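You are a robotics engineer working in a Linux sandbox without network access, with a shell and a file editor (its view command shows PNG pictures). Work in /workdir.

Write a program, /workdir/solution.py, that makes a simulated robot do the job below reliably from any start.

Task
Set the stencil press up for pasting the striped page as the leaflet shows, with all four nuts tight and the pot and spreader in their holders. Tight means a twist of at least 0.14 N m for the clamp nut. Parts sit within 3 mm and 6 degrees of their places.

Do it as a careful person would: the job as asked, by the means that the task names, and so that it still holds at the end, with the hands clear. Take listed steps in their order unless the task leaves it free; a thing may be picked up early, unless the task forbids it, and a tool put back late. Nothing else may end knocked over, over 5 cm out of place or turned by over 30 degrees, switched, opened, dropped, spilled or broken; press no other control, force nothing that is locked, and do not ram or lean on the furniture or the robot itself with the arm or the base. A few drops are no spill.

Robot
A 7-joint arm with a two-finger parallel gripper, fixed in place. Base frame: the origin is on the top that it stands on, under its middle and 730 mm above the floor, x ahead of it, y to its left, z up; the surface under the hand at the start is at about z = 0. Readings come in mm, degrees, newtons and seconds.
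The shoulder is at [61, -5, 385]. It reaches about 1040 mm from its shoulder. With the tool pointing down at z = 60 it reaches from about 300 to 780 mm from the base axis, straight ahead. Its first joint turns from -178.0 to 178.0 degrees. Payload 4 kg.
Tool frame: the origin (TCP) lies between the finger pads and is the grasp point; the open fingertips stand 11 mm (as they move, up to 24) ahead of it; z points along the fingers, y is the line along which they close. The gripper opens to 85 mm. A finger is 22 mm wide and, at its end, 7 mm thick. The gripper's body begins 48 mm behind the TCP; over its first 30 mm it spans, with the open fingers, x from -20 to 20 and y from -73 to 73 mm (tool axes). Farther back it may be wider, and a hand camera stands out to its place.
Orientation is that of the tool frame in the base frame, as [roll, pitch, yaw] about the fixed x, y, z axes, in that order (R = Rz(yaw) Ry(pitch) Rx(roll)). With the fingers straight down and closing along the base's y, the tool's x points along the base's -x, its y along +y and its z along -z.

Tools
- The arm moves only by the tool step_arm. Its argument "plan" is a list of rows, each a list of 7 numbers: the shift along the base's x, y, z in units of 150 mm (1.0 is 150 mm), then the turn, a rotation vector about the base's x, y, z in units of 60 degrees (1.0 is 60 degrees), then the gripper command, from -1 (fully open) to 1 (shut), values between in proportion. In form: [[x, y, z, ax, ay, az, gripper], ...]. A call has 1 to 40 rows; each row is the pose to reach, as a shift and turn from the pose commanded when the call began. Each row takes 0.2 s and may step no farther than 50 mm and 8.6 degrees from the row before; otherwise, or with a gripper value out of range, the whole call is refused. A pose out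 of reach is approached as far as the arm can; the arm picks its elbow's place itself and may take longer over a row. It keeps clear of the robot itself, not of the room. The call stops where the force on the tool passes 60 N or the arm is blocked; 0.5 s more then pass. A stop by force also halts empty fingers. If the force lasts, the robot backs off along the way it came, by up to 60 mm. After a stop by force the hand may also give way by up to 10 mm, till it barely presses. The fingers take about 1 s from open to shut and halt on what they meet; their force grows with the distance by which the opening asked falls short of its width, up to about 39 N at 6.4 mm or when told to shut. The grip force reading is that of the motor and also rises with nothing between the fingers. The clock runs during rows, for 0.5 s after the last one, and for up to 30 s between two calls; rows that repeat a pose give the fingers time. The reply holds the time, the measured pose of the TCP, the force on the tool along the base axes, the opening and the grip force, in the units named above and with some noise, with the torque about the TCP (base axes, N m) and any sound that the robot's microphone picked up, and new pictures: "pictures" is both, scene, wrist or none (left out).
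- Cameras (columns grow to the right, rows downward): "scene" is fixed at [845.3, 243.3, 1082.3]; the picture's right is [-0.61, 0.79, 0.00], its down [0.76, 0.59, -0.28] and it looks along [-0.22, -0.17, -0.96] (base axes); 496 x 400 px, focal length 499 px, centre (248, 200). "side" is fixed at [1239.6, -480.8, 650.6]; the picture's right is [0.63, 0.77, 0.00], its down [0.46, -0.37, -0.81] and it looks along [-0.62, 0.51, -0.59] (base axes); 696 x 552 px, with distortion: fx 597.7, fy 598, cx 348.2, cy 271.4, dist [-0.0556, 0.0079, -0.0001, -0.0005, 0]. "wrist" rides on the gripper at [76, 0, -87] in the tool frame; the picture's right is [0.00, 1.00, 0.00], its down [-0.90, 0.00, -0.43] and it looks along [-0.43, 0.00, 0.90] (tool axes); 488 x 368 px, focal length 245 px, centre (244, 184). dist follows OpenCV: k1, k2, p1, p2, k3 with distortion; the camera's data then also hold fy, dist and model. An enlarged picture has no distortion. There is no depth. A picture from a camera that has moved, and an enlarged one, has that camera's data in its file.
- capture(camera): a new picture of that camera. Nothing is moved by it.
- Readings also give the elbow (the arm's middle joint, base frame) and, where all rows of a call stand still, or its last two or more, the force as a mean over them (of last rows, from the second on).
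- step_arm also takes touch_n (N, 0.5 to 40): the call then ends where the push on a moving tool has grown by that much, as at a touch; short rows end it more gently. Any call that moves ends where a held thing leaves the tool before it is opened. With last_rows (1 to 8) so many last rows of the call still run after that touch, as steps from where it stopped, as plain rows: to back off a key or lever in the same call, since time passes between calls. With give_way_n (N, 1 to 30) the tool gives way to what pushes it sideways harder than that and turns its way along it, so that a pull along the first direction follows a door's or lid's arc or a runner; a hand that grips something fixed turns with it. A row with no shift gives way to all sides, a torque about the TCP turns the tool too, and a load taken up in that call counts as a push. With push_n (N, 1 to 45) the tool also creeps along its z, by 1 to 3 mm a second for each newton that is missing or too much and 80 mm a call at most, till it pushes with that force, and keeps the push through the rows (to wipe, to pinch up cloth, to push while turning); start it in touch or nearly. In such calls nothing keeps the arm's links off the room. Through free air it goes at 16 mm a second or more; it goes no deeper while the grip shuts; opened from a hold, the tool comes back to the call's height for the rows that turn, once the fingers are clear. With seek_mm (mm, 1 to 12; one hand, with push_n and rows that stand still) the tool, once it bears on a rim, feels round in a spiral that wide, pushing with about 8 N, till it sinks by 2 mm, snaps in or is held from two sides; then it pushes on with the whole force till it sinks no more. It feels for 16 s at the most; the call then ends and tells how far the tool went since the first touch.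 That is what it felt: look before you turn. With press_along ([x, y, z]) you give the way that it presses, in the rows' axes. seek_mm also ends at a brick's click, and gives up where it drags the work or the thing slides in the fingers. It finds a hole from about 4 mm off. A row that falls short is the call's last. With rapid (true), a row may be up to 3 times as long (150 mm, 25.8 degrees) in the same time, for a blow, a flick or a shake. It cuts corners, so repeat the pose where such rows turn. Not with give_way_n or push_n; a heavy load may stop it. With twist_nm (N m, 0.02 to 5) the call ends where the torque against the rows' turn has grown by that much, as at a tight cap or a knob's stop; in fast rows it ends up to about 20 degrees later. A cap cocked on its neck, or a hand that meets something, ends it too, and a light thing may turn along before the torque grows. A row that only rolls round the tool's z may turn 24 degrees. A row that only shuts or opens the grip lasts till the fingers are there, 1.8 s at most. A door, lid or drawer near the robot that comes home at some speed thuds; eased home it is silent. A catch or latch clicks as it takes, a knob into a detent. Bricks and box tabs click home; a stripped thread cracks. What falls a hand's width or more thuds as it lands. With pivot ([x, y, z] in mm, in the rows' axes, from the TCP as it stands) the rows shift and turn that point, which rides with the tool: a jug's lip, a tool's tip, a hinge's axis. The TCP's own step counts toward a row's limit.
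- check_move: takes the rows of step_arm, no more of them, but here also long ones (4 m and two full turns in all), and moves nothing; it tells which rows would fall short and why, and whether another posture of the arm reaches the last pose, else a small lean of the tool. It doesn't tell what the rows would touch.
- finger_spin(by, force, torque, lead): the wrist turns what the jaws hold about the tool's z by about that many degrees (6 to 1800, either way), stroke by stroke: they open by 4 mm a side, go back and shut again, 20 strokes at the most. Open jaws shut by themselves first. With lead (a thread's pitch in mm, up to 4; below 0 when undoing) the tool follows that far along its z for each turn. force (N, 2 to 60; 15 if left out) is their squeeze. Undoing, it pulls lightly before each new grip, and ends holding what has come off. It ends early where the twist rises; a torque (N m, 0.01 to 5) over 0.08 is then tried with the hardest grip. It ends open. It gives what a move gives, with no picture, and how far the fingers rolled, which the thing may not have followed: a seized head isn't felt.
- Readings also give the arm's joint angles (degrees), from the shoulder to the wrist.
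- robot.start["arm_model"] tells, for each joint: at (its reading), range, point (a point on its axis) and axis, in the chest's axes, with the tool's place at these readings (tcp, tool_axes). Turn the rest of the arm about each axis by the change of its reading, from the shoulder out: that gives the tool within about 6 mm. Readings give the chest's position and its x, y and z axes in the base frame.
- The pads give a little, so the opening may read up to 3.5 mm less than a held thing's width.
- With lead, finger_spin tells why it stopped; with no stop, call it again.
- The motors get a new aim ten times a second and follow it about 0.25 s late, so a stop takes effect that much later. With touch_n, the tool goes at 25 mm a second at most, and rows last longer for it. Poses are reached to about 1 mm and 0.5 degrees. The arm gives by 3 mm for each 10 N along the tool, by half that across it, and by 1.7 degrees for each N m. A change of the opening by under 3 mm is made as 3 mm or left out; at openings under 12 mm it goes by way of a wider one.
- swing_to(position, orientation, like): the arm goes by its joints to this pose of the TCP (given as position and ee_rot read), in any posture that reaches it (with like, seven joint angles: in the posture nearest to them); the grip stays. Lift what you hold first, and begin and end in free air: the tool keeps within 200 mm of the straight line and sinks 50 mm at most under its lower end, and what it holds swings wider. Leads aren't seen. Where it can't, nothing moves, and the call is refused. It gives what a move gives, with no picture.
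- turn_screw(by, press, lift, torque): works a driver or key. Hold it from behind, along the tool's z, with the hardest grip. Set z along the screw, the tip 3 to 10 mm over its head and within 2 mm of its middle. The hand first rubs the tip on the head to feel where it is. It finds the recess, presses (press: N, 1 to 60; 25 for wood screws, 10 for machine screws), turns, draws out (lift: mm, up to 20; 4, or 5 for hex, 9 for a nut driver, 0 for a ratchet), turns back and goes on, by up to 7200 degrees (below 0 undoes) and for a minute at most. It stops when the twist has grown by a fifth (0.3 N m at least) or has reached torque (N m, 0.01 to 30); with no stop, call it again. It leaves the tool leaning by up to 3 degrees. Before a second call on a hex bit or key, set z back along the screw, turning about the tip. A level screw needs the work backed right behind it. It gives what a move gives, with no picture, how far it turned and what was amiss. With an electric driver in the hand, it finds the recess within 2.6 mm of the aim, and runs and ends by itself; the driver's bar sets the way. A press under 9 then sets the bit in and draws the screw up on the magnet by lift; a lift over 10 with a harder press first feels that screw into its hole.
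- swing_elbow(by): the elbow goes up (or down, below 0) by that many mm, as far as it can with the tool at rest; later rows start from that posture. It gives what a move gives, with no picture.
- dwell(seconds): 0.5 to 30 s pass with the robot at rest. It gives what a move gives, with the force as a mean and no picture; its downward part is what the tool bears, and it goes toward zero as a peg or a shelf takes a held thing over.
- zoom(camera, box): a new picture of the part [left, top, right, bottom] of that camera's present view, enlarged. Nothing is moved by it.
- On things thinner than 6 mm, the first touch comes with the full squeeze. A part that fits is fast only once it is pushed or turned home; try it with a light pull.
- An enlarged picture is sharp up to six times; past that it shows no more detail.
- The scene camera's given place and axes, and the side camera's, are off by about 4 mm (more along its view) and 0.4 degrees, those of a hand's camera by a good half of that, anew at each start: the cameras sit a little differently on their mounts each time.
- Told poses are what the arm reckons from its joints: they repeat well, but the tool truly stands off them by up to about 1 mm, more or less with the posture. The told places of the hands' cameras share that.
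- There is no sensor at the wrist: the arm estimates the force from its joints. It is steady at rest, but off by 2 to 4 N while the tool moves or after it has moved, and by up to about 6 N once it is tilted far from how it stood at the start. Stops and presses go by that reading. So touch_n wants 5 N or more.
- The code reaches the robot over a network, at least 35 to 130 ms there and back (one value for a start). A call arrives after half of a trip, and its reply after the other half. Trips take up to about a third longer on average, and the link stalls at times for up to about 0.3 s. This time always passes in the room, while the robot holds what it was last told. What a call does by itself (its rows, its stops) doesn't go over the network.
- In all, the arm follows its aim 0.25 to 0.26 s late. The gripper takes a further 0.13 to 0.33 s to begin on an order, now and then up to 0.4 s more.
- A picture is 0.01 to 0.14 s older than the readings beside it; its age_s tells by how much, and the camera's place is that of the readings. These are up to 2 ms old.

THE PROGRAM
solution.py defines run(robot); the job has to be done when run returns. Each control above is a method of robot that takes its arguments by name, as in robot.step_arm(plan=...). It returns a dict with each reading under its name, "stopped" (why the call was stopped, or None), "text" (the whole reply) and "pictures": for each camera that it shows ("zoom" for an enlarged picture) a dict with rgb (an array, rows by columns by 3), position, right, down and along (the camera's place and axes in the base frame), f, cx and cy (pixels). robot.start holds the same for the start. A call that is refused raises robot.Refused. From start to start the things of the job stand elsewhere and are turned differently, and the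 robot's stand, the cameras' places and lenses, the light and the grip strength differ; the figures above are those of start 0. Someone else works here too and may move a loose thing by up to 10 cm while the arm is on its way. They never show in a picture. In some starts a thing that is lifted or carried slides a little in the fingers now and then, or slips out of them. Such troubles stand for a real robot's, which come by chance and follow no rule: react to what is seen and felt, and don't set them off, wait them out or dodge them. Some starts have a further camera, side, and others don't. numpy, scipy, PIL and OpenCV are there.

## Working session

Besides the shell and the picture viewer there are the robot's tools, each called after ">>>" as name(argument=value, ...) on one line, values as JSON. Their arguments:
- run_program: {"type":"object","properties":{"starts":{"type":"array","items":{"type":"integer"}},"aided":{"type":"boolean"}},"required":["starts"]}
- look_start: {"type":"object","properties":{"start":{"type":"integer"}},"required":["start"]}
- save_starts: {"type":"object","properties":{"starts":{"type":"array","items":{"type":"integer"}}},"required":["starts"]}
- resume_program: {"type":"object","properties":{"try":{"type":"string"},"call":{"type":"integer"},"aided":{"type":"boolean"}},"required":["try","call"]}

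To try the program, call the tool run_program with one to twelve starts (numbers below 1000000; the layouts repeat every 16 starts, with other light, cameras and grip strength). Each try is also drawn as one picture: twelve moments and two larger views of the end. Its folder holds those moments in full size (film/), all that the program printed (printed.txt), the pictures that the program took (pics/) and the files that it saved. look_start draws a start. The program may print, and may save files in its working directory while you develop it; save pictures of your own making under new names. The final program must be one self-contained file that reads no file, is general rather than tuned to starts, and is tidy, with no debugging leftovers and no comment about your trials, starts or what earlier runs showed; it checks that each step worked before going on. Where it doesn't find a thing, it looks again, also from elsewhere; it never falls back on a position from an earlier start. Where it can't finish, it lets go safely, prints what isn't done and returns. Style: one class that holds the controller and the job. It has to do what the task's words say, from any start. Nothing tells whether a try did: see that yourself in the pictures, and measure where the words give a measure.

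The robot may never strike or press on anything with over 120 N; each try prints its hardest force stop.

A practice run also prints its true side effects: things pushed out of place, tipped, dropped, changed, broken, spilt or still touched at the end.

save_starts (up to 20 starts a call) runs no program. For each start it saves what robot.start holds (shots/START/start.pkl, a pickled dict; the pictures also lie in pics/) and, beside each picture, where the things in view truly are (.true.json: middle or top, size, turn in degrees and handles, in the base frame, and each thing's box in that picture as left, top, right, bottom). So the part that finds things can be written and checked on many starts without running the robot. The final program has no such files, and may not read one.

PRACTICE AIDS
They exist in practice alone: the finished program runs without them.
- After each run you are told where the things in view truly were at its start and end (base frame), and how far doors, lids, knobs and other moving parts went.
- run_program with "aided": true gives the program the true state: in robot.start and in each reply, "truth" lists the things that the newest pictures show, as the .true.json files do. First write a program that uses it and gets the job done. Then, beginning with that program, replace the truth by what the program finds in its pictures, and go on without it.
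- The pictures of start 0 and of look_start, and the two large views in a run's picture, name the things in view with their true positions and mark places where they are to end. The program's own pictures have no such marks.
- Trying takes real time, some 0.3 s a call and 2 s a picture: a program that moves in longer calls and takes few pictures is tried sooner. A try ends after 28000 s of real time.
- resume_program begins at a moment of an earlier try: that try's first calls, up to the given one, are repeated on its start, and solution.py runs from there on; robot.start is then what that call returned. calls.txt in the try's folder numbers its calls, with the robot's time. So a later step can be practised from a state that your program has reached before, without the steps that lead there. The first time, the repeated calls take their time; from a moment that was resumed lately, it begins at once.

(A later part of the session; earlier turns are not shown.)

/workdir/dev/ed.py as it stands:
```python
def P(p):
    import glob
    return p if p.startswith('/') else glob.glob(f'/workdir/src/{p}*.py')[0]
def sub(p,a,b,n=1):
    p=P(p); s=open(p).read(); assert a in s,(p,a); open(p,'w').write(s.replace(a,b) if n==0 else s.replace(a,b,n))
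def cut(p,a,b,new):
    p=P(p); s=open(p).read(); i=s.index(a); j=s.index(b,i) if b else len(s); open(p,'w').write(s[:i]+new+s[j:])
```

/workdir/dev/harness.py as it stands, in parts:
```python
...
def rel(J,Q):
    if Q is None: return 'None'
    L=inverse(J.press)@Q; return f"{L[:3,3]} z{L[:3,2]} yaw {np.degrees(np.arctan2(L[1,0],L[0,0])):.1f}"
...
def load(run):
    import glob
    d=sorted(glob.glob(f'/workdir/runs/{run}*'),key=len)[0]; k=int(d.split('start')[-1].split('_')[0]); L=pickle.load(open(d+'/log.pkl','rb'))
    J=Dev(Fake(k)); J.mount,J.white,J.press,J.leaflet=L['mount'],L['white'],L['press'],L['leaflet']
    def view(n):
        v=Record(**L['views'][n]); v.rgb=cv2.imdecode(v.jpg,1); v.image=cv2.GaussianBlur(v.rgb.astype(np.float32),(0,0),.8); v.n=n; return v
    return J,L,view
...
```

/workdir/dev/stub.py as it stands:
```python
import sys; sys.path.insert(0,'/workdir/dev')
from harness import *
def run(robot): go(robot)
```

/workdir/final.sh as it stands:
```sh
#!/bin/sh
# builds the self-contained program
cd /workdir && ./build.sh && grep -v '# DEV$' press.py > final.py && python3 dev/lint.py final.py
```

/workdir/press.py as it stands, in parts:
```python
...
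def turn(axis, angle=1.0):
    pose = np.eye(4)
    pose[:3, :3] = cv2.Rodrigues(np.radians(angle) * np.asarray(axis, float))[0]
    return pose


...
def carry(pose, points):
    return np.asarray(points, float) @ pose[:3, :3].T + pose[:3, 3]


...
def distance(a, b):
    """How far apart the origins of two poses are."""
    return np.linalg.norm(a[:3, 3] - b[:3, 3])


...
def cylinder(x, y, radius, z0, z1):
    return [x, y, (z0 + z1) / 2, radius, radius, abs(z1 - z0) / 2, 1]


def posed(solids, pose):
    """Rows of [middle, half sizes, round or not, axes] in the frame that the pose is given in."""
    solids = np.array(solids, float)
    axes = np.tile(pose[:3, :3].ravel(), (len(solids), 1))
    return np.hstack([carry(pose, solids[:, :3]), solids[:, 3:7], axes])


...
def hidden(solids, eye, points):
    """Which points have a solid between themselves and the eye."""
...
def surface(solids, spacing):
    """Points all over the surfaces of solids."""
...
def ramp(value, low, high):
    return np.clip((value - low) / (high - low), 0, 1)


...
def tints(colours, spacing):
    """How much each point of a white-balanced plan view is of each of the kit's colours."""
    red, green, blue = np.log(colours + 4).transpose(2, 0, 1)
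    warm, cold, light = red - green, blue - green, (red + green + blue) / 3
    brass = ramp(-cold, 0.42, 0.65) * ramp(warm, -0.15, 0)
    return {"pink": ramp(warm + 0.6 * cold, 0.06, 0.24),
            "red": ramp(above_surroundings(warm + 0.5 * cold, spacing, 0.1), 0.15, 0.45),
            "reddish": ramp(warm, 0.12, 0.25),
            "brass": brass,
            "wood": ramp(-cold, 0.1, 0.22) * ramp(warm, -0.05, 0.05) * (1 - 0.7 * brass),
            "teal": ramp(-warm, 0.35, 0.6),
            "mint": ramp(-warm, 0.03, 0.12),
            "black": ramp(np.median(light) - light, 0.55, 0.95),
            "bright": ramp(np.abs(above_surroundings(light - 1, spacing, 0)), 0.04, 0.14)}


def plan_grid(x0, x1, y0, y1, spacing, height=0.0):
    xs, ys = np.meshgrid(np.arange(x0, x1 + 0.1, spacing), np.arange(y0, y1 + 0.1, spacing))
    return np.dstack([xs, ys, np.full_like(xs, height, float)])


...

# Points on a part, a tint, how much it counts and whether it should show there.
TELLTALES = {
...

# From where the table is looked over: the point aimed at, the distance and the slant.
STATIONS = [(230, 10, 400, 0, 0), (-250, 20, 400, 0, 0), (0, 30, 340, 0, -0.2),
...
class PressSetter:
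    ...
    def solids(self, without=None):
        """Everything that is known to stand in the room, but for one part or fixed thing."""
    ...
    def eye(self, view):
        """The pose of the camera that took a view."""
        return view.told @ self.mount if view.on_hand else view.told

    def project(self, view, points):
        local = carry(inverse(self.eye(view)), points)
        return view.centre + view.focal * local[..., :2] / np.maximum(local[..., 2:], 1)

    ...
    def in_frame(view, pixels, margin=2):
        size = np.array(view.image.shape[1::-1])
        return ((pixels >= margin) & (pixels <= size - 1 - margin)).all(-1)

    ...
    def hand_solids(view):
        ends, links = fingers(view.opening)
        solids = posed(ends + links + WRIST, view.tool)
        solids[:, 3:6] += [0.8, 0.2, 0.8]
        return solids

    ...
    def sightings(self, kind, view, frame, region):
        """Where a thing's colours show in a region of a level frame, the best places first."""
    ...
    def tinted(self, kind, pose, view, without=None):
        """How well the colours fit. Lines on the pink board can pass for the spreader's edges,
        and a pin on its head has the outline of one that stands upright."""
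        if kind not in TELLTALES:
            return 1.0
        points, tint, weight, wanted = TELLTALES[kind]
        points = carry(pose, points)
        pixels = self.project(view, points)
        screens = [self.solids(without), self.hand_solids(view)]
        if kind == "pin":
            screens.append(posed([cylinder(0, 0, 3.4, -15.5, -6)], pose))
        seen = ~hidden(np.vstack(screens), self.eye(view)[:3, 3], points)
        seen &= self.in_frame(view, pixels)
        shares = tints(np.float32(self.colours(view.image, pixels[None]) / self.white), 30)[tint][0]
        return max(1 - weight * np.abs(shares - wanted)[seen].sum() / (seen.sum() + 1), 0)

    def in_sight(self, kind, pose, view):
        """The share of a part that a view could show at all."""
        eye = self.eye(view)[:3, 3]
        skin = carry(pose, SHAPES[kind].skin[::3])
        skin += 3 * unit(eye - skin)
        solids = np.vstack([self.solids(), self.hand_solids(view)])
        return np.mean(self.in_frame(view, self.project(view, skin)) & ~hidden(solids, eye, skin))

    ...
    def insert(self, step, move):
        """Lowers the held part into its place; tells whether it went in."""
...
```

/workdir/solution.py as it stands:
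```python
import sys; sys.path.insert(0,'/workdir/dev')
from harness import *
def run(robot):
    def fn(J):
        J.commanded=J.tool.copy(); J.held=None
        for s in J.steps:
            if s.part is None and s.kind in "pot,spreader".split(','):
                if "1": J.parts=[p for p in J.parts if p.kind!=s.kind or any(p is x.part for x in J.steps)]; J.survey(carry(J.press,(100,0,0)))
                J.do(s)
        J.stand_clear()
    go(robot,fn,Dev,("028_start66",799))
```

View /workdir/tmp/v.png

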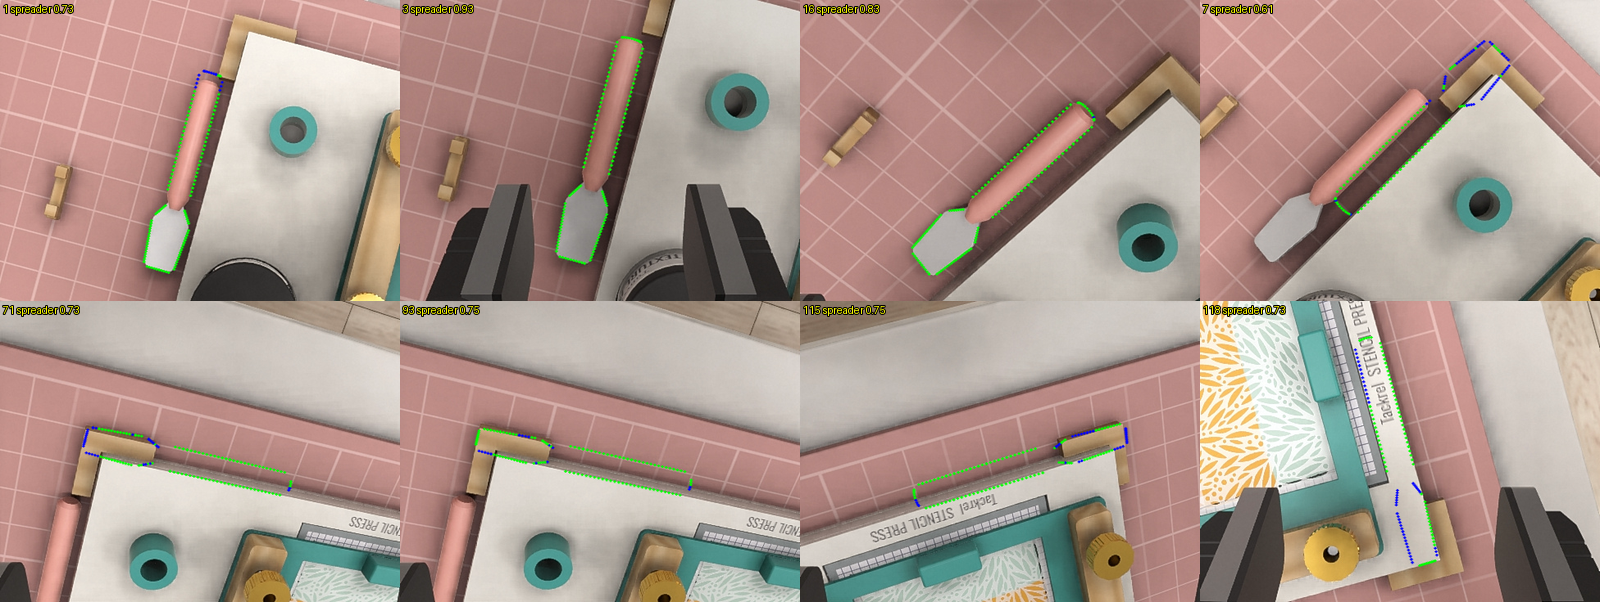

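```bash
cd /workdir; python3 dev/harness.py 025_start61 9,133,134 3 400 raw
```

```text
(no output)
```

View /workdir/tmp/v.png

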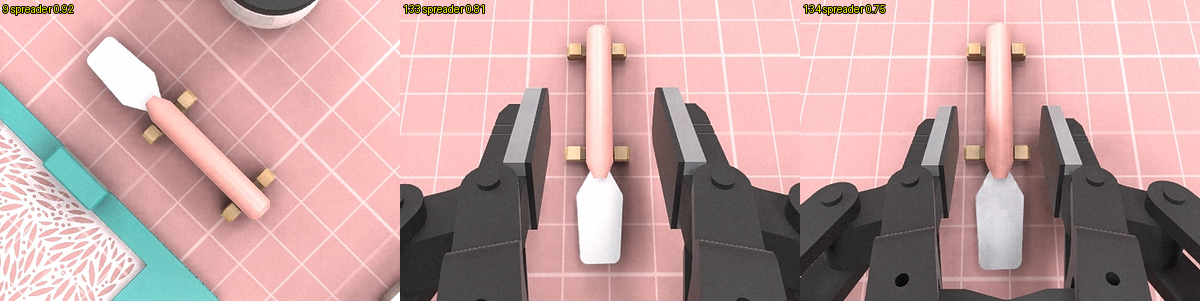

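```bash
cd /workdir; cp -r src src_ctx8; python3 - <<'E'
import sys; sys.path.insert(0,'dev')
from ed import *
cut('15','# Points on a part, a tint, how much','# From where the table','''# Points on a part, the tint that should show there, and the shares of it that count as none and all.
TELLTALES = {
    "spreader": [(carry(turn(X, 90), plan_grid(-4, 4, 40, 58, 2)).reshape(-1, 3), "grey", 0, 0.9),
                 (surface([cylinder(0, 0, 5, -34, 20)], 3), "pink", -0.2, 0.3)],
    "pin": [(surface([cylinder(0, 0, 5.7, -5.3, 5.3)], 1.5), "reddish", 0.75, 1)],
}

''')
sub('15','''            "brass": brass,''','''            "grey": ramp(-np.hypot(warm, cold), -0.24, -0.1),
            "brass": brass,''')
cut('40','''        if kind not in TELLTALES:''','''    def in_sight(''','''        screens = [self.solids(without), self.hand_solids(view)]
        if kind == "pin":
            screens.append(posed([cylinder(0, 0, 3.4, -15.5, -6)], pose))
        fitness = 1.0
        for points, tint, low, high in TELLTALES.get(kind, ()):
            points = carry(pose, points)
            pixels = self.project(view, points)
            seen = ~hidden(np.vstack(screens), self.eye(view)[:3, 3], points)
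            seen &= self.in_frame(view, pixels)
            colours = np.float32(self.colours(view.image, pixels[None]) / self.white)
            fitness *= ramp(np.append(tints(colours, 30)[tint][0][seen], 1).mean(), low, high)
        return fitness

''')
E
./final.sh; cat > dev/spr2.py <<'E'
import sys; sys.path.insert(0,'/workdir/dev')
from harness import *
import glob
for d in sorted(glob.glob('/workdir/runs/025*')+glob.glob('/workdir/runs/023*')+glob.glob('/workdir/runs/020*')):
    run=d.split('/')[-1]; J,L,view=load(run)
    E=[e for e in L['log'] if e[1]=='spreader' and not e[4] and e[3]>.7 and abs(e[2][2,2])<.5]
    print(run,' '.join('%.2f'%J.tinted('spreader',e[2],view(e[0])) for e in E[:6]),end=' | ')
print()
J,L,view=load('031_start69')
for n in (3,18,7,22,71,93,104,115,118,129,64,77,98):
    e=[e for e in L['log'] if e[0]==n][0]; print(n,'%.2f'%J.tinted('spreader',e[2],view(n)),end=' | ')
E
python3 dev/spr2.py
```

```text
448 # Points on a part, the tint that should show there, and the shares of it that count as none and all.
1102         for sighting in islice(self.sightings("press", view, np.eye(4), (-300, 1200, -900, 900)), 1):
triple blanks 0 lines 1943 prints 3
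020_start17 1.00 1.00 1.00 | 020_start18 1.00 1.00 1.00 1.00 1.00 1.00 | 020_start19 1.00 | 020_start21 1.00 1.00 1.00 1.00 1.00 1.00 | 020_start25 1.00 1.00 1.00 1.00 1.00 1.00 | 020_start26 1.00 1.00 1.00 1.00 1.00 | 020_start27 1.00 1.00 1.00 1.00 1.00 1.00 | 020_start28 1.00 1.00 1.00 1.00 1.00 1.00 | 023_start16 1.00 1.00 1.00 | 023_start20 1.00 1.00 1.00 | 023_start22 1.00 1.00 1.00 | 023_start30 1.00 1.00 1.00 1.00 | 023_start31 1.00 1.00 1.00 1.00 1.00 | 023_start33 1.00 1.00 1.00 | 023_start34 1.00 1.00 1.00 1.00 1.00 | 023_start41 1.00 | 025_start48 1.00 1.00 | 025_start50 1.00 1.00 1.00 1.00 1.00 1.00 | 025_start51 1.00 1.00 1.00 1.00 1.00 1.00 | 025_start53 1.00 1.00 1.00 1.00 1.00 1.00 | 025_start54 1.00 1.00 1.00 | 025_start55 1.00 1.00 1.00 1.00 1.00 1.00 | 025_start56 1.00 1.00 1.00 | 025_start57 1.00 1.00 1.00 1.00 | 025_start58 1.00 1.00 1.00 1.00 1.00 1.00 | 025_start59 1.00 1.00 1.00 1.00 1.00 | 025_start60 1.00 1.00 1.00 1.00 1.00 1.00 | 025_start61 1.00 1.00 1.00 | 
3 1.00 | 18 1.00 | 7 0.02 | 22 0.02 | 71 0.02 | 93 0.02 | 104 0.02 | 115 0.02 | 118 0.41 | 129 0.02 | 64 0.02 | 77 0.05 | 98 0.41 | 
```

```bash
cd /workdir; python3 - <<'E'
import sys; sys.path.insert(0,'dev')
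from ed import *
sub('15','# Points on a part, the tint that should show there, and the shares of it that count as none and all.','# Points on a part, the tint that should show there, and how much of it is too little and enough.')
sub('40','''        for sighting in islice(self.sightings("press", view, np.eye(4), (-300, 1200, -900, 900)), 1):
''','''        sightings = self.sightings("press", view, np.eye(4), (-300, 1200, -900, 900))
        for sighting in islice(sightings, 1):
''')
E
./final.sh; cp dev/stub.py solution.py
python3 - <<'E'
import sys; sys.path.insert(0,'/workdir/dev')
from harness import *
for run in ['029_start77','030_start77','032_start66']:
    J,L,view=load(run)
    for k in ('bar','pot'):
        E=[e for e in L['log'] if e[1]==k and not e[4] and e[3]>.5]
        seen=[]
        for e in E:
            if not any(distance(e[2],p)<25 for p in seen): seen.append(e[2]); print(run,k,e[0],'%.2f'%e[3],rel(J,e[2]))
E
```

```text
triple blanks 0 lines 1944 prints 3
029_start77 bar 0 0.93 [-150.29  -20.09   13.98] z[-0.  0.  1.] yaw 176.9
029_start77 bar 23 0.91 [ 41.25 -18.17  30.58] z[0.   0.01 1.  ] yaw 179.8
030_start77 bar 0 0.90 [-152.65  -19.96   13.98] z[-0.  0.  1.] yaw 178.0
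032_start66 pot 12 0.82 [196.6   -6.98  39.41] z[ 0.36 -0.   -0.93] yaw -62.4
032_start66 pot 16 0.93 [-338.33  -19.26   33.98] z[ 0.71 -0.71 -0.01] yaw 46.3
032_start66 pot 21 0.91 [97.34 39.32 33.88] z[-0.  0.  1.] yaw 0.0
```

>>> run_program(starts=[112,113,114,115,116,117,118,119,120,121,122,123])

```text
start 112: the program ran to its end; ended at 1343 s after 469 calls; force stops 0; side effects: none; picture: runs/033_start112/film.png
truly, at the start (base frame, mm): mounted striped page middle [770.0, -99.0, 15.0], turned 135.0 degrees; framed leaf stencil middle [308.0, 152.0, 16.0], turned 135.0 degrees; red register pin middle [493.0, -125.0, 19.0], turned -107.0 degrees; clamp bar middle [675.0, -194.0, 14.0], turned -135.0 degrees; red register pin middle [542.0, -159.0, 19.0], turned -9.0 degrees; clamp bar middle [778.0, -318.0, 14.0], turned 127.0 degrees; sealed paste pot middle [496.0, 340.0, 27.0], turned 77.0 degrees; pink paste spreader middle [394.0, 213.0, 21.0], turned -135.0 degrees; clamp nut middle [713.0, -292.0, 14.0], turned 14.0 degrees; clamp nut middle [620.0, -207.0, 14.0], turned 15.0 degrees; clamp nut middle [789.0, -222.0, 14.0], turned 173.0 degrees; clamp nut middle [875.0, -197.0, 14.0], turned 92.0 degrees; press leaflet middle [355.0, -225.0, 133.0], turned 128.0 degrees
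truly, at the end (base frame, mm): mounted striped page middle [600.0, 14.0, 26.0], turned 135.0 degrees; framed leaf stencil middle [614.0, 28.0, 29.0], turned 135.0 degrees; red register pin middle [576.0, -70.0, 23.0], turned 177.0 degrees; clamp bar middle [668.0, -27.0, 31.0], turned -45.0 degrees; red register pin middle [516.0, -11.0, 23.0], turned -12.0 degrees; clamp bar middle [561.0, 81.0, 31.0], turned 135.0 degrees; sealed paste pot middle [479.0, 79.0, 33.0], turned 59.0 degrees; pink paste spreader middle [547.0, 147.0, 63.0], turned 135.0 degrees; clamp nut middle [697.0, 3.0, 43.0], turned 6.0 degrees; clamp nut middle [638.0, -56.0, 43.0], turned 13.0 degrees; clamp nut middle [589.0, 111.0, 43.0], turned -180.0 degrees; clamp nut middle [530.0, 51.0, 43.0], turned 79.0 degrees; stencil press middle [576.0, 39.0, 28.0], turned 135.0 degrees; pink project board middle [562.0, 25.0, 10.0], turned 135.0 degrees; press leaflet middle [355.0, -225.0, 133.0], turned 128.0 degrees
END t 1343.3 {'ANEW': 0, 'slipped': 0, 'leant': 0, 'REFUSED': 0, 'LANDED': 0, 'SWING STOP': 0, 'NOT ARR': 0, 'fell short': 0, 'MOVED': 0, 'gripped': 12, 'sought': 0, 'Stopped': 0, 'Not done': 0} real 2460 views 126 done 12

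start 113: the program ran to its end; ended at 1489 s after 518 calls; force stops 0; side effects: none; picture: runs/033_start113/film.png
truly, at the start (base frame, mm): mounted striped page middle [735.0, -135.0, 15.0], turned 135.0 degrees; framed leaf stencil middle [272.0, 117.0, 16.0], turned 135.0 degrees; red register pin middle [516.0, -237.0, 11.0], turned -150.0 degrees; clamp bar middle [640.0, -230.0, 14.0], turned -135.0 degrees; red register pin middle [344.0, -133.0, 7.0], turned 141.0 degrees; clamp bar middle [601.0, -268.0, 14.0], turned -135.0 degrees; sealed paste pot middle [457.0, 302.0, 28.0], turned -105.0 degrees; pink paste spreader middle [358.0, 178.0, 21.0], turned -135.0 degrees; clamp nut middle [831.0, -292.0, 6.0], turned 178.0 degrees; clamp nut middle [612.0, -342.0, 6.0], turned 16.0 degrees; clamp nut middle [890.0, -135.0, 8.0], turned -21.0 degrees; clamp nut middle [850.0, -239.0, 14.0], turned 34.0 degrees; stencil press middle [541.0, 4.0, 28.0], turned 135.0 degrees; press leaflet middle [277.0, -225.0, 133.0], turned 133.0 degrees; pink project board middle [527.0, -10.0, 10.0], turned 135.0 degrees
truly, at the end (base frame, mm): mounted striped page middle [566.0, -22.0, 26.0], turned 135.0 degrees; framed leaf stencil middle [579.0, -8.0, 29.0], turned 135.0 degrees; red register pin middle [481.0, -47.0, 23.0], turned 174.0 degrees; clamp bar middle [633.0, -63.0, 31.0], turned -45.0 degrees; red register pin middle [541.0, -106.0, 23.0], turned 135.0 degrees; clamp bar middle [525.0, 45.0, 31.0], turned -45.0 degrees; sealed paste pot middle [444.0, 44.0, 33.0], turned -116.0 degrees; pink paste spreader middle [511.0, 111.0, 63.0], turned -45.0 degrees; clamp nut middle [662.0, -32.0, 43.0], turned 170.0 degrees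; clamp nut middle [602.0, -92.0, 43.0], turned -5.0 degrees; clamp nut middle [495.0, 16.0, 43.0], turned -4.0 degrees; clamp nut middle [554.0, 75.0, 43.0], turned 58.0 degrees; stencil press middle [541.0, 4.0, 28.0], turned 135.0 degrees; pink project board middle [527.0, -10.0, 10.0], turned 135.0 degrees; press leaflet middle [277.0, -225.0, 133.0], turned 133.0 degrees
END t 1488.7 {'ANEW': 0, 'slipped': 0, 'leant': 0, 'REFUSED': 0, 'LANDED': 0, 'SWING STOP': 0, 'NOT ARR': 0, 'fell short': 0, 'MOVED': 0, 'gripped': 13, 'sought': 0, 'Stopped': 0, 'Not done': 0} real 2644 views 146 done 12

start 114: the program ran to its end; ended at 1389 s after 489 calls; force stops 0; side effects: none; picture: runs/033_start114/film.png
truly, at the start (base frame, mm): mounted striped page middle [395.0, -204.0, 15.0], turned 45.0 degrees; framed leaf stencil middle [647.0, 258.0, 16.0], turned 45.0 degrees; red register pin middle [515.0, 203.0, 19.0], turned -110.0 degrees; clamp bar middle [191.0, -246.0, 10.0], turned 45.0 degrees; red register pin middle [442.0, 79.0, 19.0], turned 137.0 degrees; clamp bar middle [262.0, -71.0, 14.0], turned 135.0 degrees; sealed paste pot middle [745.0, 76.0, 30.0], turned -21.0 degrees; pink paste spreader middle [708.0, 172.0, 21.0], turned 135.0 degrees; clamp nut middle [303.0, -99.0, 14.0], turned -113.0 degrees; clamp nut middle [306.0, -325.0, 14.0], turned 86.0 degrees; clamp nut middle [317.0, 16.0, 14.0], turned 151.0 degrees; clamp nut middle [198.0, -168.0, 14.0], turned -22.0 degrees; stencil press middle [534.0, -11.0, 28.0], turned 45.0 degrees; pink project board middle [520.0, 4.0, 10.0], turned 45.0 degrees; press leaflet middle [288.0, 229.0, 133.0], turned 40.0 degrees
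truly, at the end (base frame, mm): mounted striped page middle [509.0, -34.0, 26.0], turned 45.0 degrees; framed leaf stencil middle [523.0, -48.0, 29.0], turned 45.0 degrees; red register pin middle [484.0, 49.0, 23.0], turned -105.0 degrees; clamp bar middle [576.0, 6.0, 31.0], turned 45.0 degrees; red register pin middle [424.0, -10.0, 23.0], turned 164.0 degrees; clamp bar middle [468.0, -101.0, 31.0], turned 45.0 degrees; sealed paste pot middle [574.0, 86.0, 33.0], turned -45.0 degrees; pink paste spreader middle [642.0, 19.0, 63.0], turned 45.0 degrees; clamp nut middle [606.0, -24.0, 43.0], turned -114.0 degrees; clamp nut middle [546.0, 36.0, 43.0], turned 80.0 degrees; clamp nut middle [439.0, -72.0, 43.0], turned 148.0 degrees; clamp nut middle [498.0, -131.0, 43.0], turned -20.0 degrees; stencil press middle [534.0, -10.0, 28.0], turned 45.0 degrees; pink project board middle [520.0, 4.0, 10.0], turned 45.0 degrees; press leaflet middle [288.0, 229.0, 133.0], turned 40.0 degrees
END t 1389.0 {'ANEW': 1, 'slipped': 0, 'leant': 0, 'REFUSED': 0, 'LANDED': 0, 'SWING STOP': 0, 'NOT ARR': 0, 'fell short': 0, 'MOVED': 0, 'gripped': 13, 'sought': 0, 'Stopped': 0, 'Not done': 0} real 2582 views 137 done 12

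start 115: the program ran to its end; ended at 1370 s after 493 calls; force stops 0; side effects: none; picture: runs/033_start115/film.png
truly, at the start (base frame, mm): mounted striped page middle [524.0, 135.0, 15.0], turned 90.0 degrees; framed leaf stencil middle [375.0, 640.0, 16.0], turned 90.0 degrees; red register pin middle [483.0, 529.0, 19.0], turned 174.0 degrees; clamp bar middle [620.0, 4.0, 14.0], turned 155.0 degrees; red register pin middle [319.0, 124.0, 19.0], turned 1.0 degrees; clamp bar middle [296.0, 77.0, 13.0], turned 93.0 degrees; sealed paste pot middle [569.0, 699.0, 30.0], turned 148.0 degrees; pink paste spreader middle [479.0, 622.0, 21.0], turned 180.0 degrees; clamp nut middle [367.0, -12.0, 14.0], turned 167.0 degrees; clamp nut middle [516.0, 49.0, 14.0], turned 158.0 degrees; clamp nut middle [321.0, 182.0, 14.0], turned 118.0 degrees; clamp nut middle [427.0, 36.0, 14.0], turned 173.0 degrees; stencil press middle [485.0, 370.0, 28.0], turned 90.0 degrees; pink project board middle [465.0, 370.0, 10.0], turned 90.0 degrees; press leaflet middle [157.0, 412.0, 133.0], turned 83.0 degrees
truly, at the end (base frame, mm): mounted striped page middle [484.0, 336.0, 26.0], turned 90.0 degrees; framed leaf stencil middle [503.0, 336.0, 29.0], turned 90.0 degrees; red register pin middle [407.0, 294.0, 23.0], turned 159.0 degrees; clamp bar middle [503.0, 260.0, 31.0], turned 90.0 degrees; red register pin middle [407.0, 377.0, 23.0], turned 31.0 degrees; clamp bar middle [502.0, 412.0, 31.0], turned 90.0 degrees; sealed paste pot middle [445.0, 468.0, 33.0], turned 157.0 degrees; pink paste spreader middle [540.0, 467.0, 63.0], turned 90.0 degrees; clamp nut middle [545.0, 260.0, 43.0], turned 159.0 degrees; clamp nut middle [545.0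, 412.0, 43.0], turned 178.0 degrees; clamp nut middle [461.0, 259.0, 43.0], turned 89.0 degrees; clamp nut middle [461.0, 411.0, 43.0], turned 164.0 degrees; stencil press middle [485.0, 371.0, 28.0], turned 90.0 degrees; pink project board middle [465.0, 370.0, 10.0], turned 90.0 degrees; press leaflet middle [157.0, 412.0, 133.0], turned 83.0 degrees
END t 1370.2 {'ANEW': 0, 'slipped': 0, 'leant': 0, 'REFUSED': 0, 'LANDED': 0, 'SWING STOP': 0, 'NOT ARR': 0, 'fell short': 0, 'MOVED': 0, 'gripped': 13, 'sought': 1, 'Stopped': 0, 'Not done': 0} real 2550 views 130 done 12

start 116: the program ran to its end; ended at 1359 s after 466 calls; force stops 0; side effects: none; picture: runs/033_start116/film.png
truly, at the start (base frame, mm): mounted striped page middle [735.0, -135.0, 15.0], turned 135.0 degrees; framed leaf stencil middle [272.0, 117.0, 16.0], turned 135.0 degrees; red register pin middle [609.0, -327.0, 11.0], turned 11.0 degrees; clamp bar middle [640.0, -230.0, 14.0], turned -135.0 degrees; red register pin middle [481.0, -198.0, 11.0], turned 167.0 degrees; clamp bar middle [601.0, -269.0, 14.0], turned -135.0 degrees; sealed paste pot middle [442.0, 327.0, 27.0], turned 72.0 degrees; pink paste spreader middle [359.0, 178.0, 21.0], turned -135.0 degrees; clamp nut middle [779.0, -320.0, 14.0], turned 76.0 degrees; clamp nut middle [760.0, -261.0, 14.0], turned -150.0 degrees; clamp nut middle [672.0, -320.0, 14.0], turned 127.0 degrees; clamp nut middle [499.0, -165.0, 14.0], turned 127.0 degrees; red ribbon reel middle [92.0, 262.0, 9.0], turned 135.0 degrees
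truly, at the end (base frame, mm): mounted striped page middle [565.0, -22.0, 26.0], turned 135.0 degrees; framed leaf stencil middle [578.0, -8.0, 29.0], turned 135.0 degrees; red register pin middle [481.0, -47.0, 23.0], turned -32.0 degrees; clamp bar middle [632.0, -62.0, 31.0], turned -45.0 degrees; red register pin middle [540.0, -106.0, 23.0], turned -178.0 degrees; clamp bar middle [525.0, 45.0, 31.0], turned -46.0 degrees; sealed paste pot middle [445.0, 44.0, 33.0], turned 54.0 degrees; pink paste spreader middle [512.0, 111.0, 63.0], turned -45.0 degrees; clamp nut middle [662.0, -33.0, 43.0], turned 70.0 degrees; clamp nut middle [555.0, 75.0, 43.0], turned -165.0 degrees; clamp nut middle [495.0, 16.0, 43.0], turned 132.0 degrees; clamp nut middle [602.0, -92.0, 43.0], turned 127.0 degrees; stencil press middle [541.0, 3.0, 28.0], turned 135.0 degrees; pink project board middle [527.0, -11.0, 10.0], turned 135.0 degrees; press leaflet middle [344.0, -272.0, 133.0], turned 133.0 degrees
END t 1358.7 {'ANEW': 1, 'slipped': 1, 'leant': 0, 'REFUSED': 0, 'LANDED': 0, 'SWING STOP': 0, 'NOT ARR': 0, 'fell short': 0, 'MOVED': 0, 'gripped': 13, 'sought': 1, 'Stopped': 0, 'Not done': 0} real 2540 views 138 done 12

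start 117: the program ran to its end; ended at 1468 s after 537 calls; force stops 0; side effects: none; picture: runs/033_start117/film.png
truly, at the start (base frame, mm): mounted striped page middle [325.0, -275.0, 15.0], turned 45.0 degrees; framed leaf stencil middle [576.0, 187.0, 16.0], turned 45.0 degrees; red register pin middle [208.0, -92.0, 19.0], turned -153.0 degrees; clamp bar middle [81.0, -247.0, 14.0], turned 21.0 degrees; red register pin middle [644.0, 23.0, 19.0], turned 87.0 degrees; clamp bar middle [192.0, -175.0, 14.0], turned -169.0 degrees; sealed paste pot middle [766.0, 1.0, 27.0], turned 144.0 degrees; pink paste spreader middle [637.0, 101.0, 21.0], turned 135.0 degrees; clamp nut middle [398.0, -365.0, 6.0], turned -133.0 degrees; clamp nut middle [255.0, -373.0, 14.0], turned 82.0 degrees; clamp nut middle [205.0, -382.0, 14.0], turned 37.0 degrees; clamp nut middle [273.0, -469.0, 8.0], turned 143.0 degrees; stencil press middle [463.0, -81.0, 28.0], turned 45.0 degrees; pink project board middle [449.0, -67.0, 10.0], turned 45.0 degrees
truly, at the end (base frame, mm): mounted striped page middle [438.0, -105.0, 26.0], turned 45.0 degrees; framed leaf stencil middle [451.0, -119.0, 29.0], turned 45.0 degrees; red register pin middle [353.0, -81.0, 23.0], turned -137.0 degrees; clamp bar middle [505.0, -66.0, 31.0], turned 45.0 degrees; red register pin middle [413.0, -21.0, 23.0], turned 116.0 degrees; clamp bar middle [397.0, -172.0, 31.0], turned -135.0 degrees; sealed paste pot middle [503.0, 15.0, 33.0], turned 175.0 degrees; pink paste spreader middle [571.0, -52.0, 63.0], turned -135.0 degrees; clamp nut middle [367.0, -143.0, 43.0], turned -146.0 degrees; clamp nut middle [534.0, -95.0, 43.0], turned 98.0 degrees; clamp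 nut middle [475.0, -36.0, 43.0], turned 58.0 degrees; clamp nut middle [427.0, -203.0, 43.0], turned 126.0 degrees; stencil press middle [463.0, -82.0, 28.0], turned 45.0 degrees; pink project board middle [449.0, -67.0, 10.0], turned 45.0 degrees; press leaflet middle [294.0, 209.0, 133.0], turned 50.0 degrees
END t 1467.8 {'ANEW': 1, 'slipped': 0, 'leant': 0, 'REFUSED': 0, 'LANDED': 0, 'SWING STOP': 0, 'NOT ARR': 0, 'fell short': 0, 'MOVED': 0, 'gripped': 13, 'sought': 0, 'Stopped': 0, 'Not done': 0} real 2587 views 158 done 12

start 118: the program ran to its end; ended at 1507 s after 544 calls; force stops 0; side effects: none; picture: runs/033_start118/film.png
truly, at the start (base frame, mm): mounted striped page middle [664.0, -135.0, 15.0], turned 135.0 degrees; framed leaf stencil middle [202.0, 117.0, 16.0], turned 135.0 degrees; red register pin middle [356.0, -189.0, 11.0], turned -113.0 degrees; clamp bar middle [569.0, -230.0, 14.0], turned -135.0 degrees; red register pin middle [465.0, -215.0, 19.0], turned -143.0 degrees; clamp bar middle [724.0, -246.0, 14.0], turned -27.0 degrees; sealed paste pot middle [366.0, 276.0, 30.0], turned 164.0 degrees; pink paste spreader middle [288.0, 178.0, 21.0], turned -135.0 degrees; clamp nut middle [603.0, -359.0, 14.0], turned 94.0 degrees; clamp nut middle [860.0, -179.0, 8.0], turned 15.0 degrees; clamp nut middle [702.0, -351.0, 6.0], turned 168.0 degrees; clamp nut middle [589.0, -312.0, 14.0], turned 123.0 degrees; stencil press middle [470.0, 4.0, 28.0], turned 135.0 degrees; pink project board middle [456.0, -11.0, 10.0], turned 135.0 degrees; red ribbon reel middle [21.0, 262.0, 9.0], turned 135.0 degrees
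truly, at the end (base frame, mm): mounted striped page middle [495.0, -22.0, 26.0], turned 135.0 degrees; framed leaf stencil middle [509.0, -8.0, 29.0], turned 135.0 degrees; red register pin middle [411.0, -46.0, 23.0], turned -82.0 degrees; clamp bar middle [561.0, -61.0, 31.0], turned -45.0 degrees; red register pin middle [470.0, -106.0, 23.0], turned -127.0 degrees; clamp bar middle [455.0, 45.0, 31.0], turned -45.0 degrees; sealed paste pot middle [373.0, 45.0, 33.0], turned 151.0 degrees; pink paste spreader middle [441.0, 112.0, 63.0], turned -45.0 degrees; clamp nut middle [484.0, 75.0, 43.0], turned 98.0 degrees; clamp nut middle [425.0, 16.0, 43.0], turned -50.0 degrees; clamp nut middle [591.0, -32.0, 43.0], turned 161.0 degrees; clamp nut middle [532.0, -91.0, 43.0], turned 118.0 degrees; stencil press middle [471.0, 4.0, 28.0], turned 135.0 degrees; pink project board middle [456.0, -11.0, 10.0], turned 135.0 degrees; press leaflet middle [283.0, -265.0, 133.0], turned 137.0 degrees
END t 1506.9 {'ANEW': 0, 'slipped': 0, 'leant': 0, 'REFUSED': 0, 'LANDED': 0, 'SWING STOP': 0, 'NOT ARR': 0, 'fell short': 0, 'MOVED': 0, 'gripped': 15, 'sought': 0, 'Stopped': 0, 'Not done': 0} real 2793 views 140 done 12

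start 119: the program ran to its end; ended at 1369 s after 466 calls; force stops 0; side effects: none; picture: runs/033_start119/film.png
truly, at the start (base frame, mm): mounted striped page middle [325.0, -275.0, 15.0], turned 45.0 degrees; framed leaf stencil middle [576.0, 187.0, 16.0], turned 45.0 degrees; red register pin middle [419.0, 87.0, 19.0], turned 77.0 degrees; clamp bar middle [255.0, -433.0, 14.0], turned -124.0 degrees; red register pin middle [395.0, 115.0, 11.0], turned -68.0 degrees; clamp bar middle [191.0, -141.0, 14.0], turned 135.0 degrees; sealed paste pot middle [712.0, 45.0, 30.0], turned 149.0 degrees; pink paste spreader middle [637.0, 101.0, 21.0], turned 135.0 degrees; clamp nut middle [168.0, -237.0, 14.0], turned 136.0 degrees; clamp nut middle [141.0, -284.0, 14.0], turned 162.0 degrees; clamp nut middle [281.0, -57.0, 14.0], turned -141.0 degrees; clamp nut middle [93.0, -247.0, 14.0], turned 14.0 degrees; stencil press middle [463.0, -81.0, 28.0], turned 45.0 degrees; pink project board middle [449.0, -67.0, 10.0], turned 45.0 degrees
truly, at the end (base frame, mm): mounted striped page middle [438.0, -105.0, 26.0], turned 45.0 degrees; framed leaf stencil middle [452.0, -119.0, 29.0], turned 45.0 degrees; red register pin middle [354.0, -80.0, 23.0], turned 63.0 degrees; clamp bar middle [505.0, -65.0, 31.0], turned -135.0 degrees; red register pin middle [413.0, -21.0, 23.0], turned -100.0 degrees; clamp bar middle [398.0, -172.0, 31.0], turned 45.0 degrees; sealed paste pot middle [504.0, 16.0, 33.0], turned -175.0 degrees; pink paste spreader middle [571.0, -51.0, 63.0], turned -135.0 degrees; clamp nut middle [535.0, -94.0, 43.0], turned 143.0 degrees; clamp nut middle [475.0, -35.0, 43.0], turned -177.0 degrees; clamp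 nut middle [368.0, -142.0, 43.0], turned -137.0 degrees; clamp nut middle [427.0, -202.0, 43.0], turned 16.0 degrees; stencil press middle [463.0, -81.0, 28.0], turned 45.0 degrees; pink project board middle [449.0, -67.0, 10.0], turned 45.0 degrees; press leaflet middle [281.0, 216.0, 133.0], turned 41.0 degrees
END t 1368.5 {'ANEW': 0, 'slipped': 0, 'leant': 0, 'REFUSED': 0, 'LANDED': 1, 'SWING STOP': 0, 'NOT ARR': 0, 'fell short': 0, 'MOVED': 0, 'gripped': 13, 'sought': 0, 'Stopped': 0, 'Not done': 0} real 2499 views 122 done 12

start 120: the program ran to its end; ended at 1457 s after 525 calls; force stops 0; side effects: none; picture: runs/033_start120/film.png
truly, at the start (base frame, mm): mounted striped page middle [699.0, -100.0, 15.0], turned 135.0 degrees; framed leaf stencil middle [237.0, 152.0, 16.0], turned 135.0 degrees; red register pin middle [315.0, -9.0, 19.0], turned 121.0 degrees; clamp bar middle [683.0, -246.0, 14.0], turned -39.0 degrees; red register pin middle [527.0, -182.0, 19.0], turned 0.0 degrees; clamp bar middle [564.0, -292.0, 13.0], turned 129.0 degrees; sealed paste pot middle [433.0, 292.0, 30.0], turned 90.0 degrees; pink paste spreader middle [323.0, 213.0, 21.0], turned -135.0 degrees; clamp nut middle [848.0, -110.0, 14.0], turned 151.0 degrees; clamp nut middle [752.0, -299.0, 6.0], turned -47.0 degrees; clamp nut middle [634.0, -362.0, 6.0], turned 152.0 degrees; clamp nut middle [513.0, -254.0, 6.0], turned 61.0 degrees; press leaflet middle [271.0, -218.0, 133.0], turned 132.0 degrees; shut green tin middle [684.0, -482.0, 11.0], turned 140.0 degrees
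truly, at the end (base frame, mm): mounted striped page middle [531.0, 13.0, 26.0], turned 135.0 degrees; framed leaf stencil middle [543.0, 27.0, 29.0], turned 135.0 degrees; red register pin middle [446.0, -11.0, 23.0], turned 104.0 degrees; clamp bar middle [598.0, -27.0, 31.0], turned -45.0 degrees; red register pin middle [505.0, -71.0, 23.0], turned 0.0 degrees; clamp bar middle [489.0, 80.0, 31.0], turned 135.0 degrees; sealed paste pot middle [409.0, 78.0, 33.0], turned 77.0 degrees; pink paste spreader middle [476.0, 147.0, 63.0], turned -45.0 degrees; clamp nut middle [519.0, 110.0, 43.0], turned 103.0 degrees; clamp nut middle [460.0, 51.0, 43.0], turned -72.0 degrees; clamp nut middle [627.0, 2.0, 43.0], turned 132.0 degrees; clamp nut middle [567.0, -57.0, 43.0], turned 62.0 degrees; stencil press middle [506.0, 39.0, 28.0], turned 135.0 degrees; pink project board middle [491.0, 25.0, 10.0], turned 135.0 degrees; press leaflet middle [271.0, -218.0, 133.0], turned 132.0 degrees
END t 1457.3 {'ANEW': 0, 'slipped': 0, 'leant': 0, 'REFUSED': 0, 'LANDED': 0, 'SWING STOP': 0, 'NOT ARR': 0, 'fell short': 0, 'MOVED': 0, 'gripped': 13, 'sought': 0, 'Stopped': 0, 'Not done': 0} real 2616 views 153 done 12

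start 121: the program ran to its end; ended at 1503 s after 519 calls; force stops 0; side effects: none; picture: runs/033_start121/film.png
truly, at the start (base frame, mm): mounted striped page middle [395.0, -204.0, 15.0], turned 45.0 degrees; framed leaf stencil middle [647.0, 258.0, 16.0], turned 45.0 degrees; red register pin middle [323.0, 32.0, 19.0], turned 121.0 degrees; clamp bar middle [176.0, -206.0, 14.0], turned -54.0 degrees; red register pin middle [699.0, 80.0, 19.0], turned 123.0 degrees; clamp bar middle [211.0, -63.0, 11.0], turned -34.0 degrees; sealed paste pot middle [753.0, 33.0, 30.0], turned 125.0 degrees; pink paste spreader middle [708.0, 172.0, 21.0], turned 135.0 degrees; clamp nut middle [339.0, -281.0, 14.0], turned -176.0 degrees; clamp nut middle [285.0, -231.0, 14.0], turned -137.0 degrees; clamp nut middle [238.0, -293.0, 8.0], turned -112.0 degrees; clamp nut middle [297.0, -322.0, 14.0], turned -154.0 degrees; press leaflet middle [360.0, 279.0, 133.0], turned 38.0 degrees; pink project board middle [520.0, 4.0, 10.0], turned 45.0 degrees; stencil press middle [534.0, -11.0, 28.0], turned 45.0 degrees; blue ribbon reel middle [721.0, 502.0, 9.0], turned 45.0 degrees
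truly, at the end (base frame, mm): mounted striped page middle [508.0, -36.0, 26.0], turned 45.0 degrees; framed leaf stencil middle [522.0, -49.0, 29.0], turned 45.0 degrees; red register pin middle [424.0, -10.0, 23.0], turned 150.0 degrees; clamp bar middle [576.0, 5.0, 31.0], turned 45.0 degrees; red register pin middle [483.0, 49.0, 23.0], turned 154.0 degrees; clamp bar middle [469.0, -103.0, 31.0], turned -135.0 degrees; sealed paste pot middle [574.0, 85.0, 33.0], turned 94.0 degrees; pink paste spreader middle [641.0, 18.0, 63.0], turned 45.0 degrees; clamp nut middle [438.0, -73.0, 43.0], turned -169.0 degrees; clamp nut middle [605.0, -24.0, 43.0], turned -139.0 degrees; clamp nut middle [498.0, -132.0, 43.0], turned -131.0 degrees; clamp nut middle [546.0, 35.0, 43.0], turned -156.0 degrees; stencil press middle [534.0, -11.0, 28.0], turned 45.0 degrees; pink project board middle [520.0, 4.0, 10.0], turned 45.0 degrees; press leaflet middle [360.0, 279.0, 133.0], turned 38.0 degrees
END t 1503.4 {'ANEW': 2, 'slipped': 1, 'leant': 0, 'REFUSED': 0, 'LANDED': 0, 'SWING STOP': 0, 'NOT ARR': 0, 'fell short': 0, 'MOVED': 0, 'gripped': 13, 'sought': 2, 'Stopped': 0, 'Not done': 0} real 2714 views 144 done 12

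start 122: the program ran to its end; ended at 1406 s after 474 calls; force stops 0; side effects: none; picture: runs/033_start122/film.png
truly, at the start (base frame, mm): mounted striped page middle [524.0, 135.0, 15.0], turned 90.0 degrees; framed leaf stencil middle [375.0, 640.0, 16.0], turned 90.0 degrees; red register pin middle [300.0, 248.0, 11.0], turned -141.0 degrees; clamp bar middle [353.0, -22.0, 14.0], turned -93.0 degrees; red register pin middle [354.0, 525.0, 19.0], turned -176.0 degrees; clamp bar middle [299.0, 97.0, 13.0], turned -96.0 degrees; sealed paste pot middle [574.0, 709.0, 30.0], turned 58.0 degrees; pink paste spreader middle [479.0, 622.0, 21.0], turned -180.0 degrees; clamp nut middle [486.0, -39.0, 9.0], turned 150.0 degrees; clamp nut middle [560.0, -44.0, 6.0], turned -145.0 degrees; clamp nut middle [425.0, 29.0, 14.0], turned 10.0 degrees; clamp nut middle [615.0, 33.0, 14.0], turned -33.0 degrees; press leaflet middle [141.0, 420.0, 133.0], turned 82.0 degrees; pink project board middle [465.0, 370.0, 10.0], turned 90.0 degrees; stencil press middle [485.0, 370.0, 28.0], turned 90.0 degrees
truly, at the end (base frame, mm): mounted striped page middle [484.0, 335.0, 26.0], turned 90.0 degrees; framed leaf stencil middle [504.0, 335.0, 29.0], turned 90.0 degrees; red register pin middle [407.0, 293.0, 23.0], turned -131.0 degrees; clamp bar middle [503.0, 411.0, 31.0], turned -91.0 degrees; red register pin middle [407.0, 377.0, 23.0], turned -179.0 degrees; clamp bar middle [504.0, 259.0, 31.0], turned -90.0 degrees; sealed paste pot middle [446.0, 467.0, 33.0], turned 105.0 degrees; pink paste spreader middle [541.0, 466.0, 63.0], turned 90.0 degrees; clamp nut middle [461.0, 411.0, 43.0], turned 124.0 degrees; clamp nut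 middle [545.0, 259.0, 43.0], turned -113.0 degrees; clamp nut middle [461.0, 259.0, 43.0], turned 7.0 degrees; clamp nut middle [545.0, 411.0, 43.0], turned -19.0 degrees; stencil press middle [485.0, 370.0, 28.0], turned 90.0 degrees; pink project board middle [465.0, 370.0, 10.0], turned 90.0 degrees; press leaflet middle [141.0, 420.0, 133.0], turned 82.0 degrees
END t 1405.5 {'ANEW': 1, 'slipped': 0, 'leant': 0, 'REFUSED': 0, 'LANDED': 0, 'SWING STOP': 0, 'NOT ARR': 0, 'fell short': 0, 'MOVED': 0, 'gripped': 13, 'sought': 0, 'Stopped': 0, 'Not done': 0} real 2783 views 127 done 12

start 123: the program ran to its end; ended at 1496 s after 562 calls; force stops 0; side effects: none; picture: runs/033_start123/film.png
truly, at the start (base frame, mm): mounted striped page middle [424.0, 135.0, 15.0], turned 90.0 degrees; framed leaf stencil middle [275.0, 640.0, 16.0], turned 90.0 degrees; red register pin middle [253.0, 441.0, 19.0], turned 137.0 degrees; clamp bar middle [290.0, 135.0, 14.0], turned 180.0 degrees; red register pin middle [359.0, 529.0, 19.0], turned -133.0 degrees; clamp bar middle [228.0, 57.0, 14.0], turned 163.0 degrees; sealed paste pot middle [515.0, 661.0, 30.0], turned -165.0 degrees; pink paste spreader middle [379.0, 622.0, 21.0], turned 180.0 degrees; clamp nut middle [288.0, -44.0, 10.0], turned -1.0 degrees; clamp nut middle [436.0, -7.0, 14.0], turned -120.0 degrees; clamp nut middle [212.0, 211.0, 14.0], turned 114.0 degrees; clamp nut middle [540.0, 96.0, 6.0], turned 2.0 degrees
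truly, at the end (base frame, mm): mounted striped page middle [385.0, 335.0, 26.0], turned 90.0 degrees; framed leaf stencil middle [403.0, 335.0, 29.0], turned 90.0 degrees; red register pin middle [308.0, 293.0, 23.0], turned 121.0 degrees; clamp bar middle [403.0, 259.0, 31.0], turned 90.0 degrees; red register pin middle [308.0, 377.0, 23.0], turned -130.0 degrees; clamp bar middle [404.0, 411.0, 31.0], turned 91.0 degrees; sealed paste pot middle [346.0, 468.0, 33.0], turned 180.0 degrees; pink paste spreader middle [441.0, 467.0, 63.0], turned 90.0 degrees; clamp nut middle [446.0, 259.0, 43.0], turned 145.0 degrees; clamp nut middle [362.0, 411.0, 43.0], turned -114.0 degrees; clamp nut middle [362.0, 259.0, 43.0], turned 100.0 degrees; clamp nut middle [446.0, 411.0, 43.0], turned 2.0 degrees; stencil press middle [386.0, 370.0, 28.0], turned 90.0 degrees; pink project board middle [365.0, 370.0, 10.0], turned 90.0 degrees; press leaflet middle [45.0, 449.0, 133.0], turned 81.0 degrees
END t 1496.1 {'ANEW': 0, 'slipped': 0, 'leant': 0, 'REFUSED': 0, 'LANDED': 0, 'SWING STOP': 0, 'NOT ARR': 0, 'fell short': 0, 'MOVED': 0, 'gripped': 14, 'sought': 0, 'Stopped': 0, 'Not done': 0} real 2760 views 142 done 12
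```

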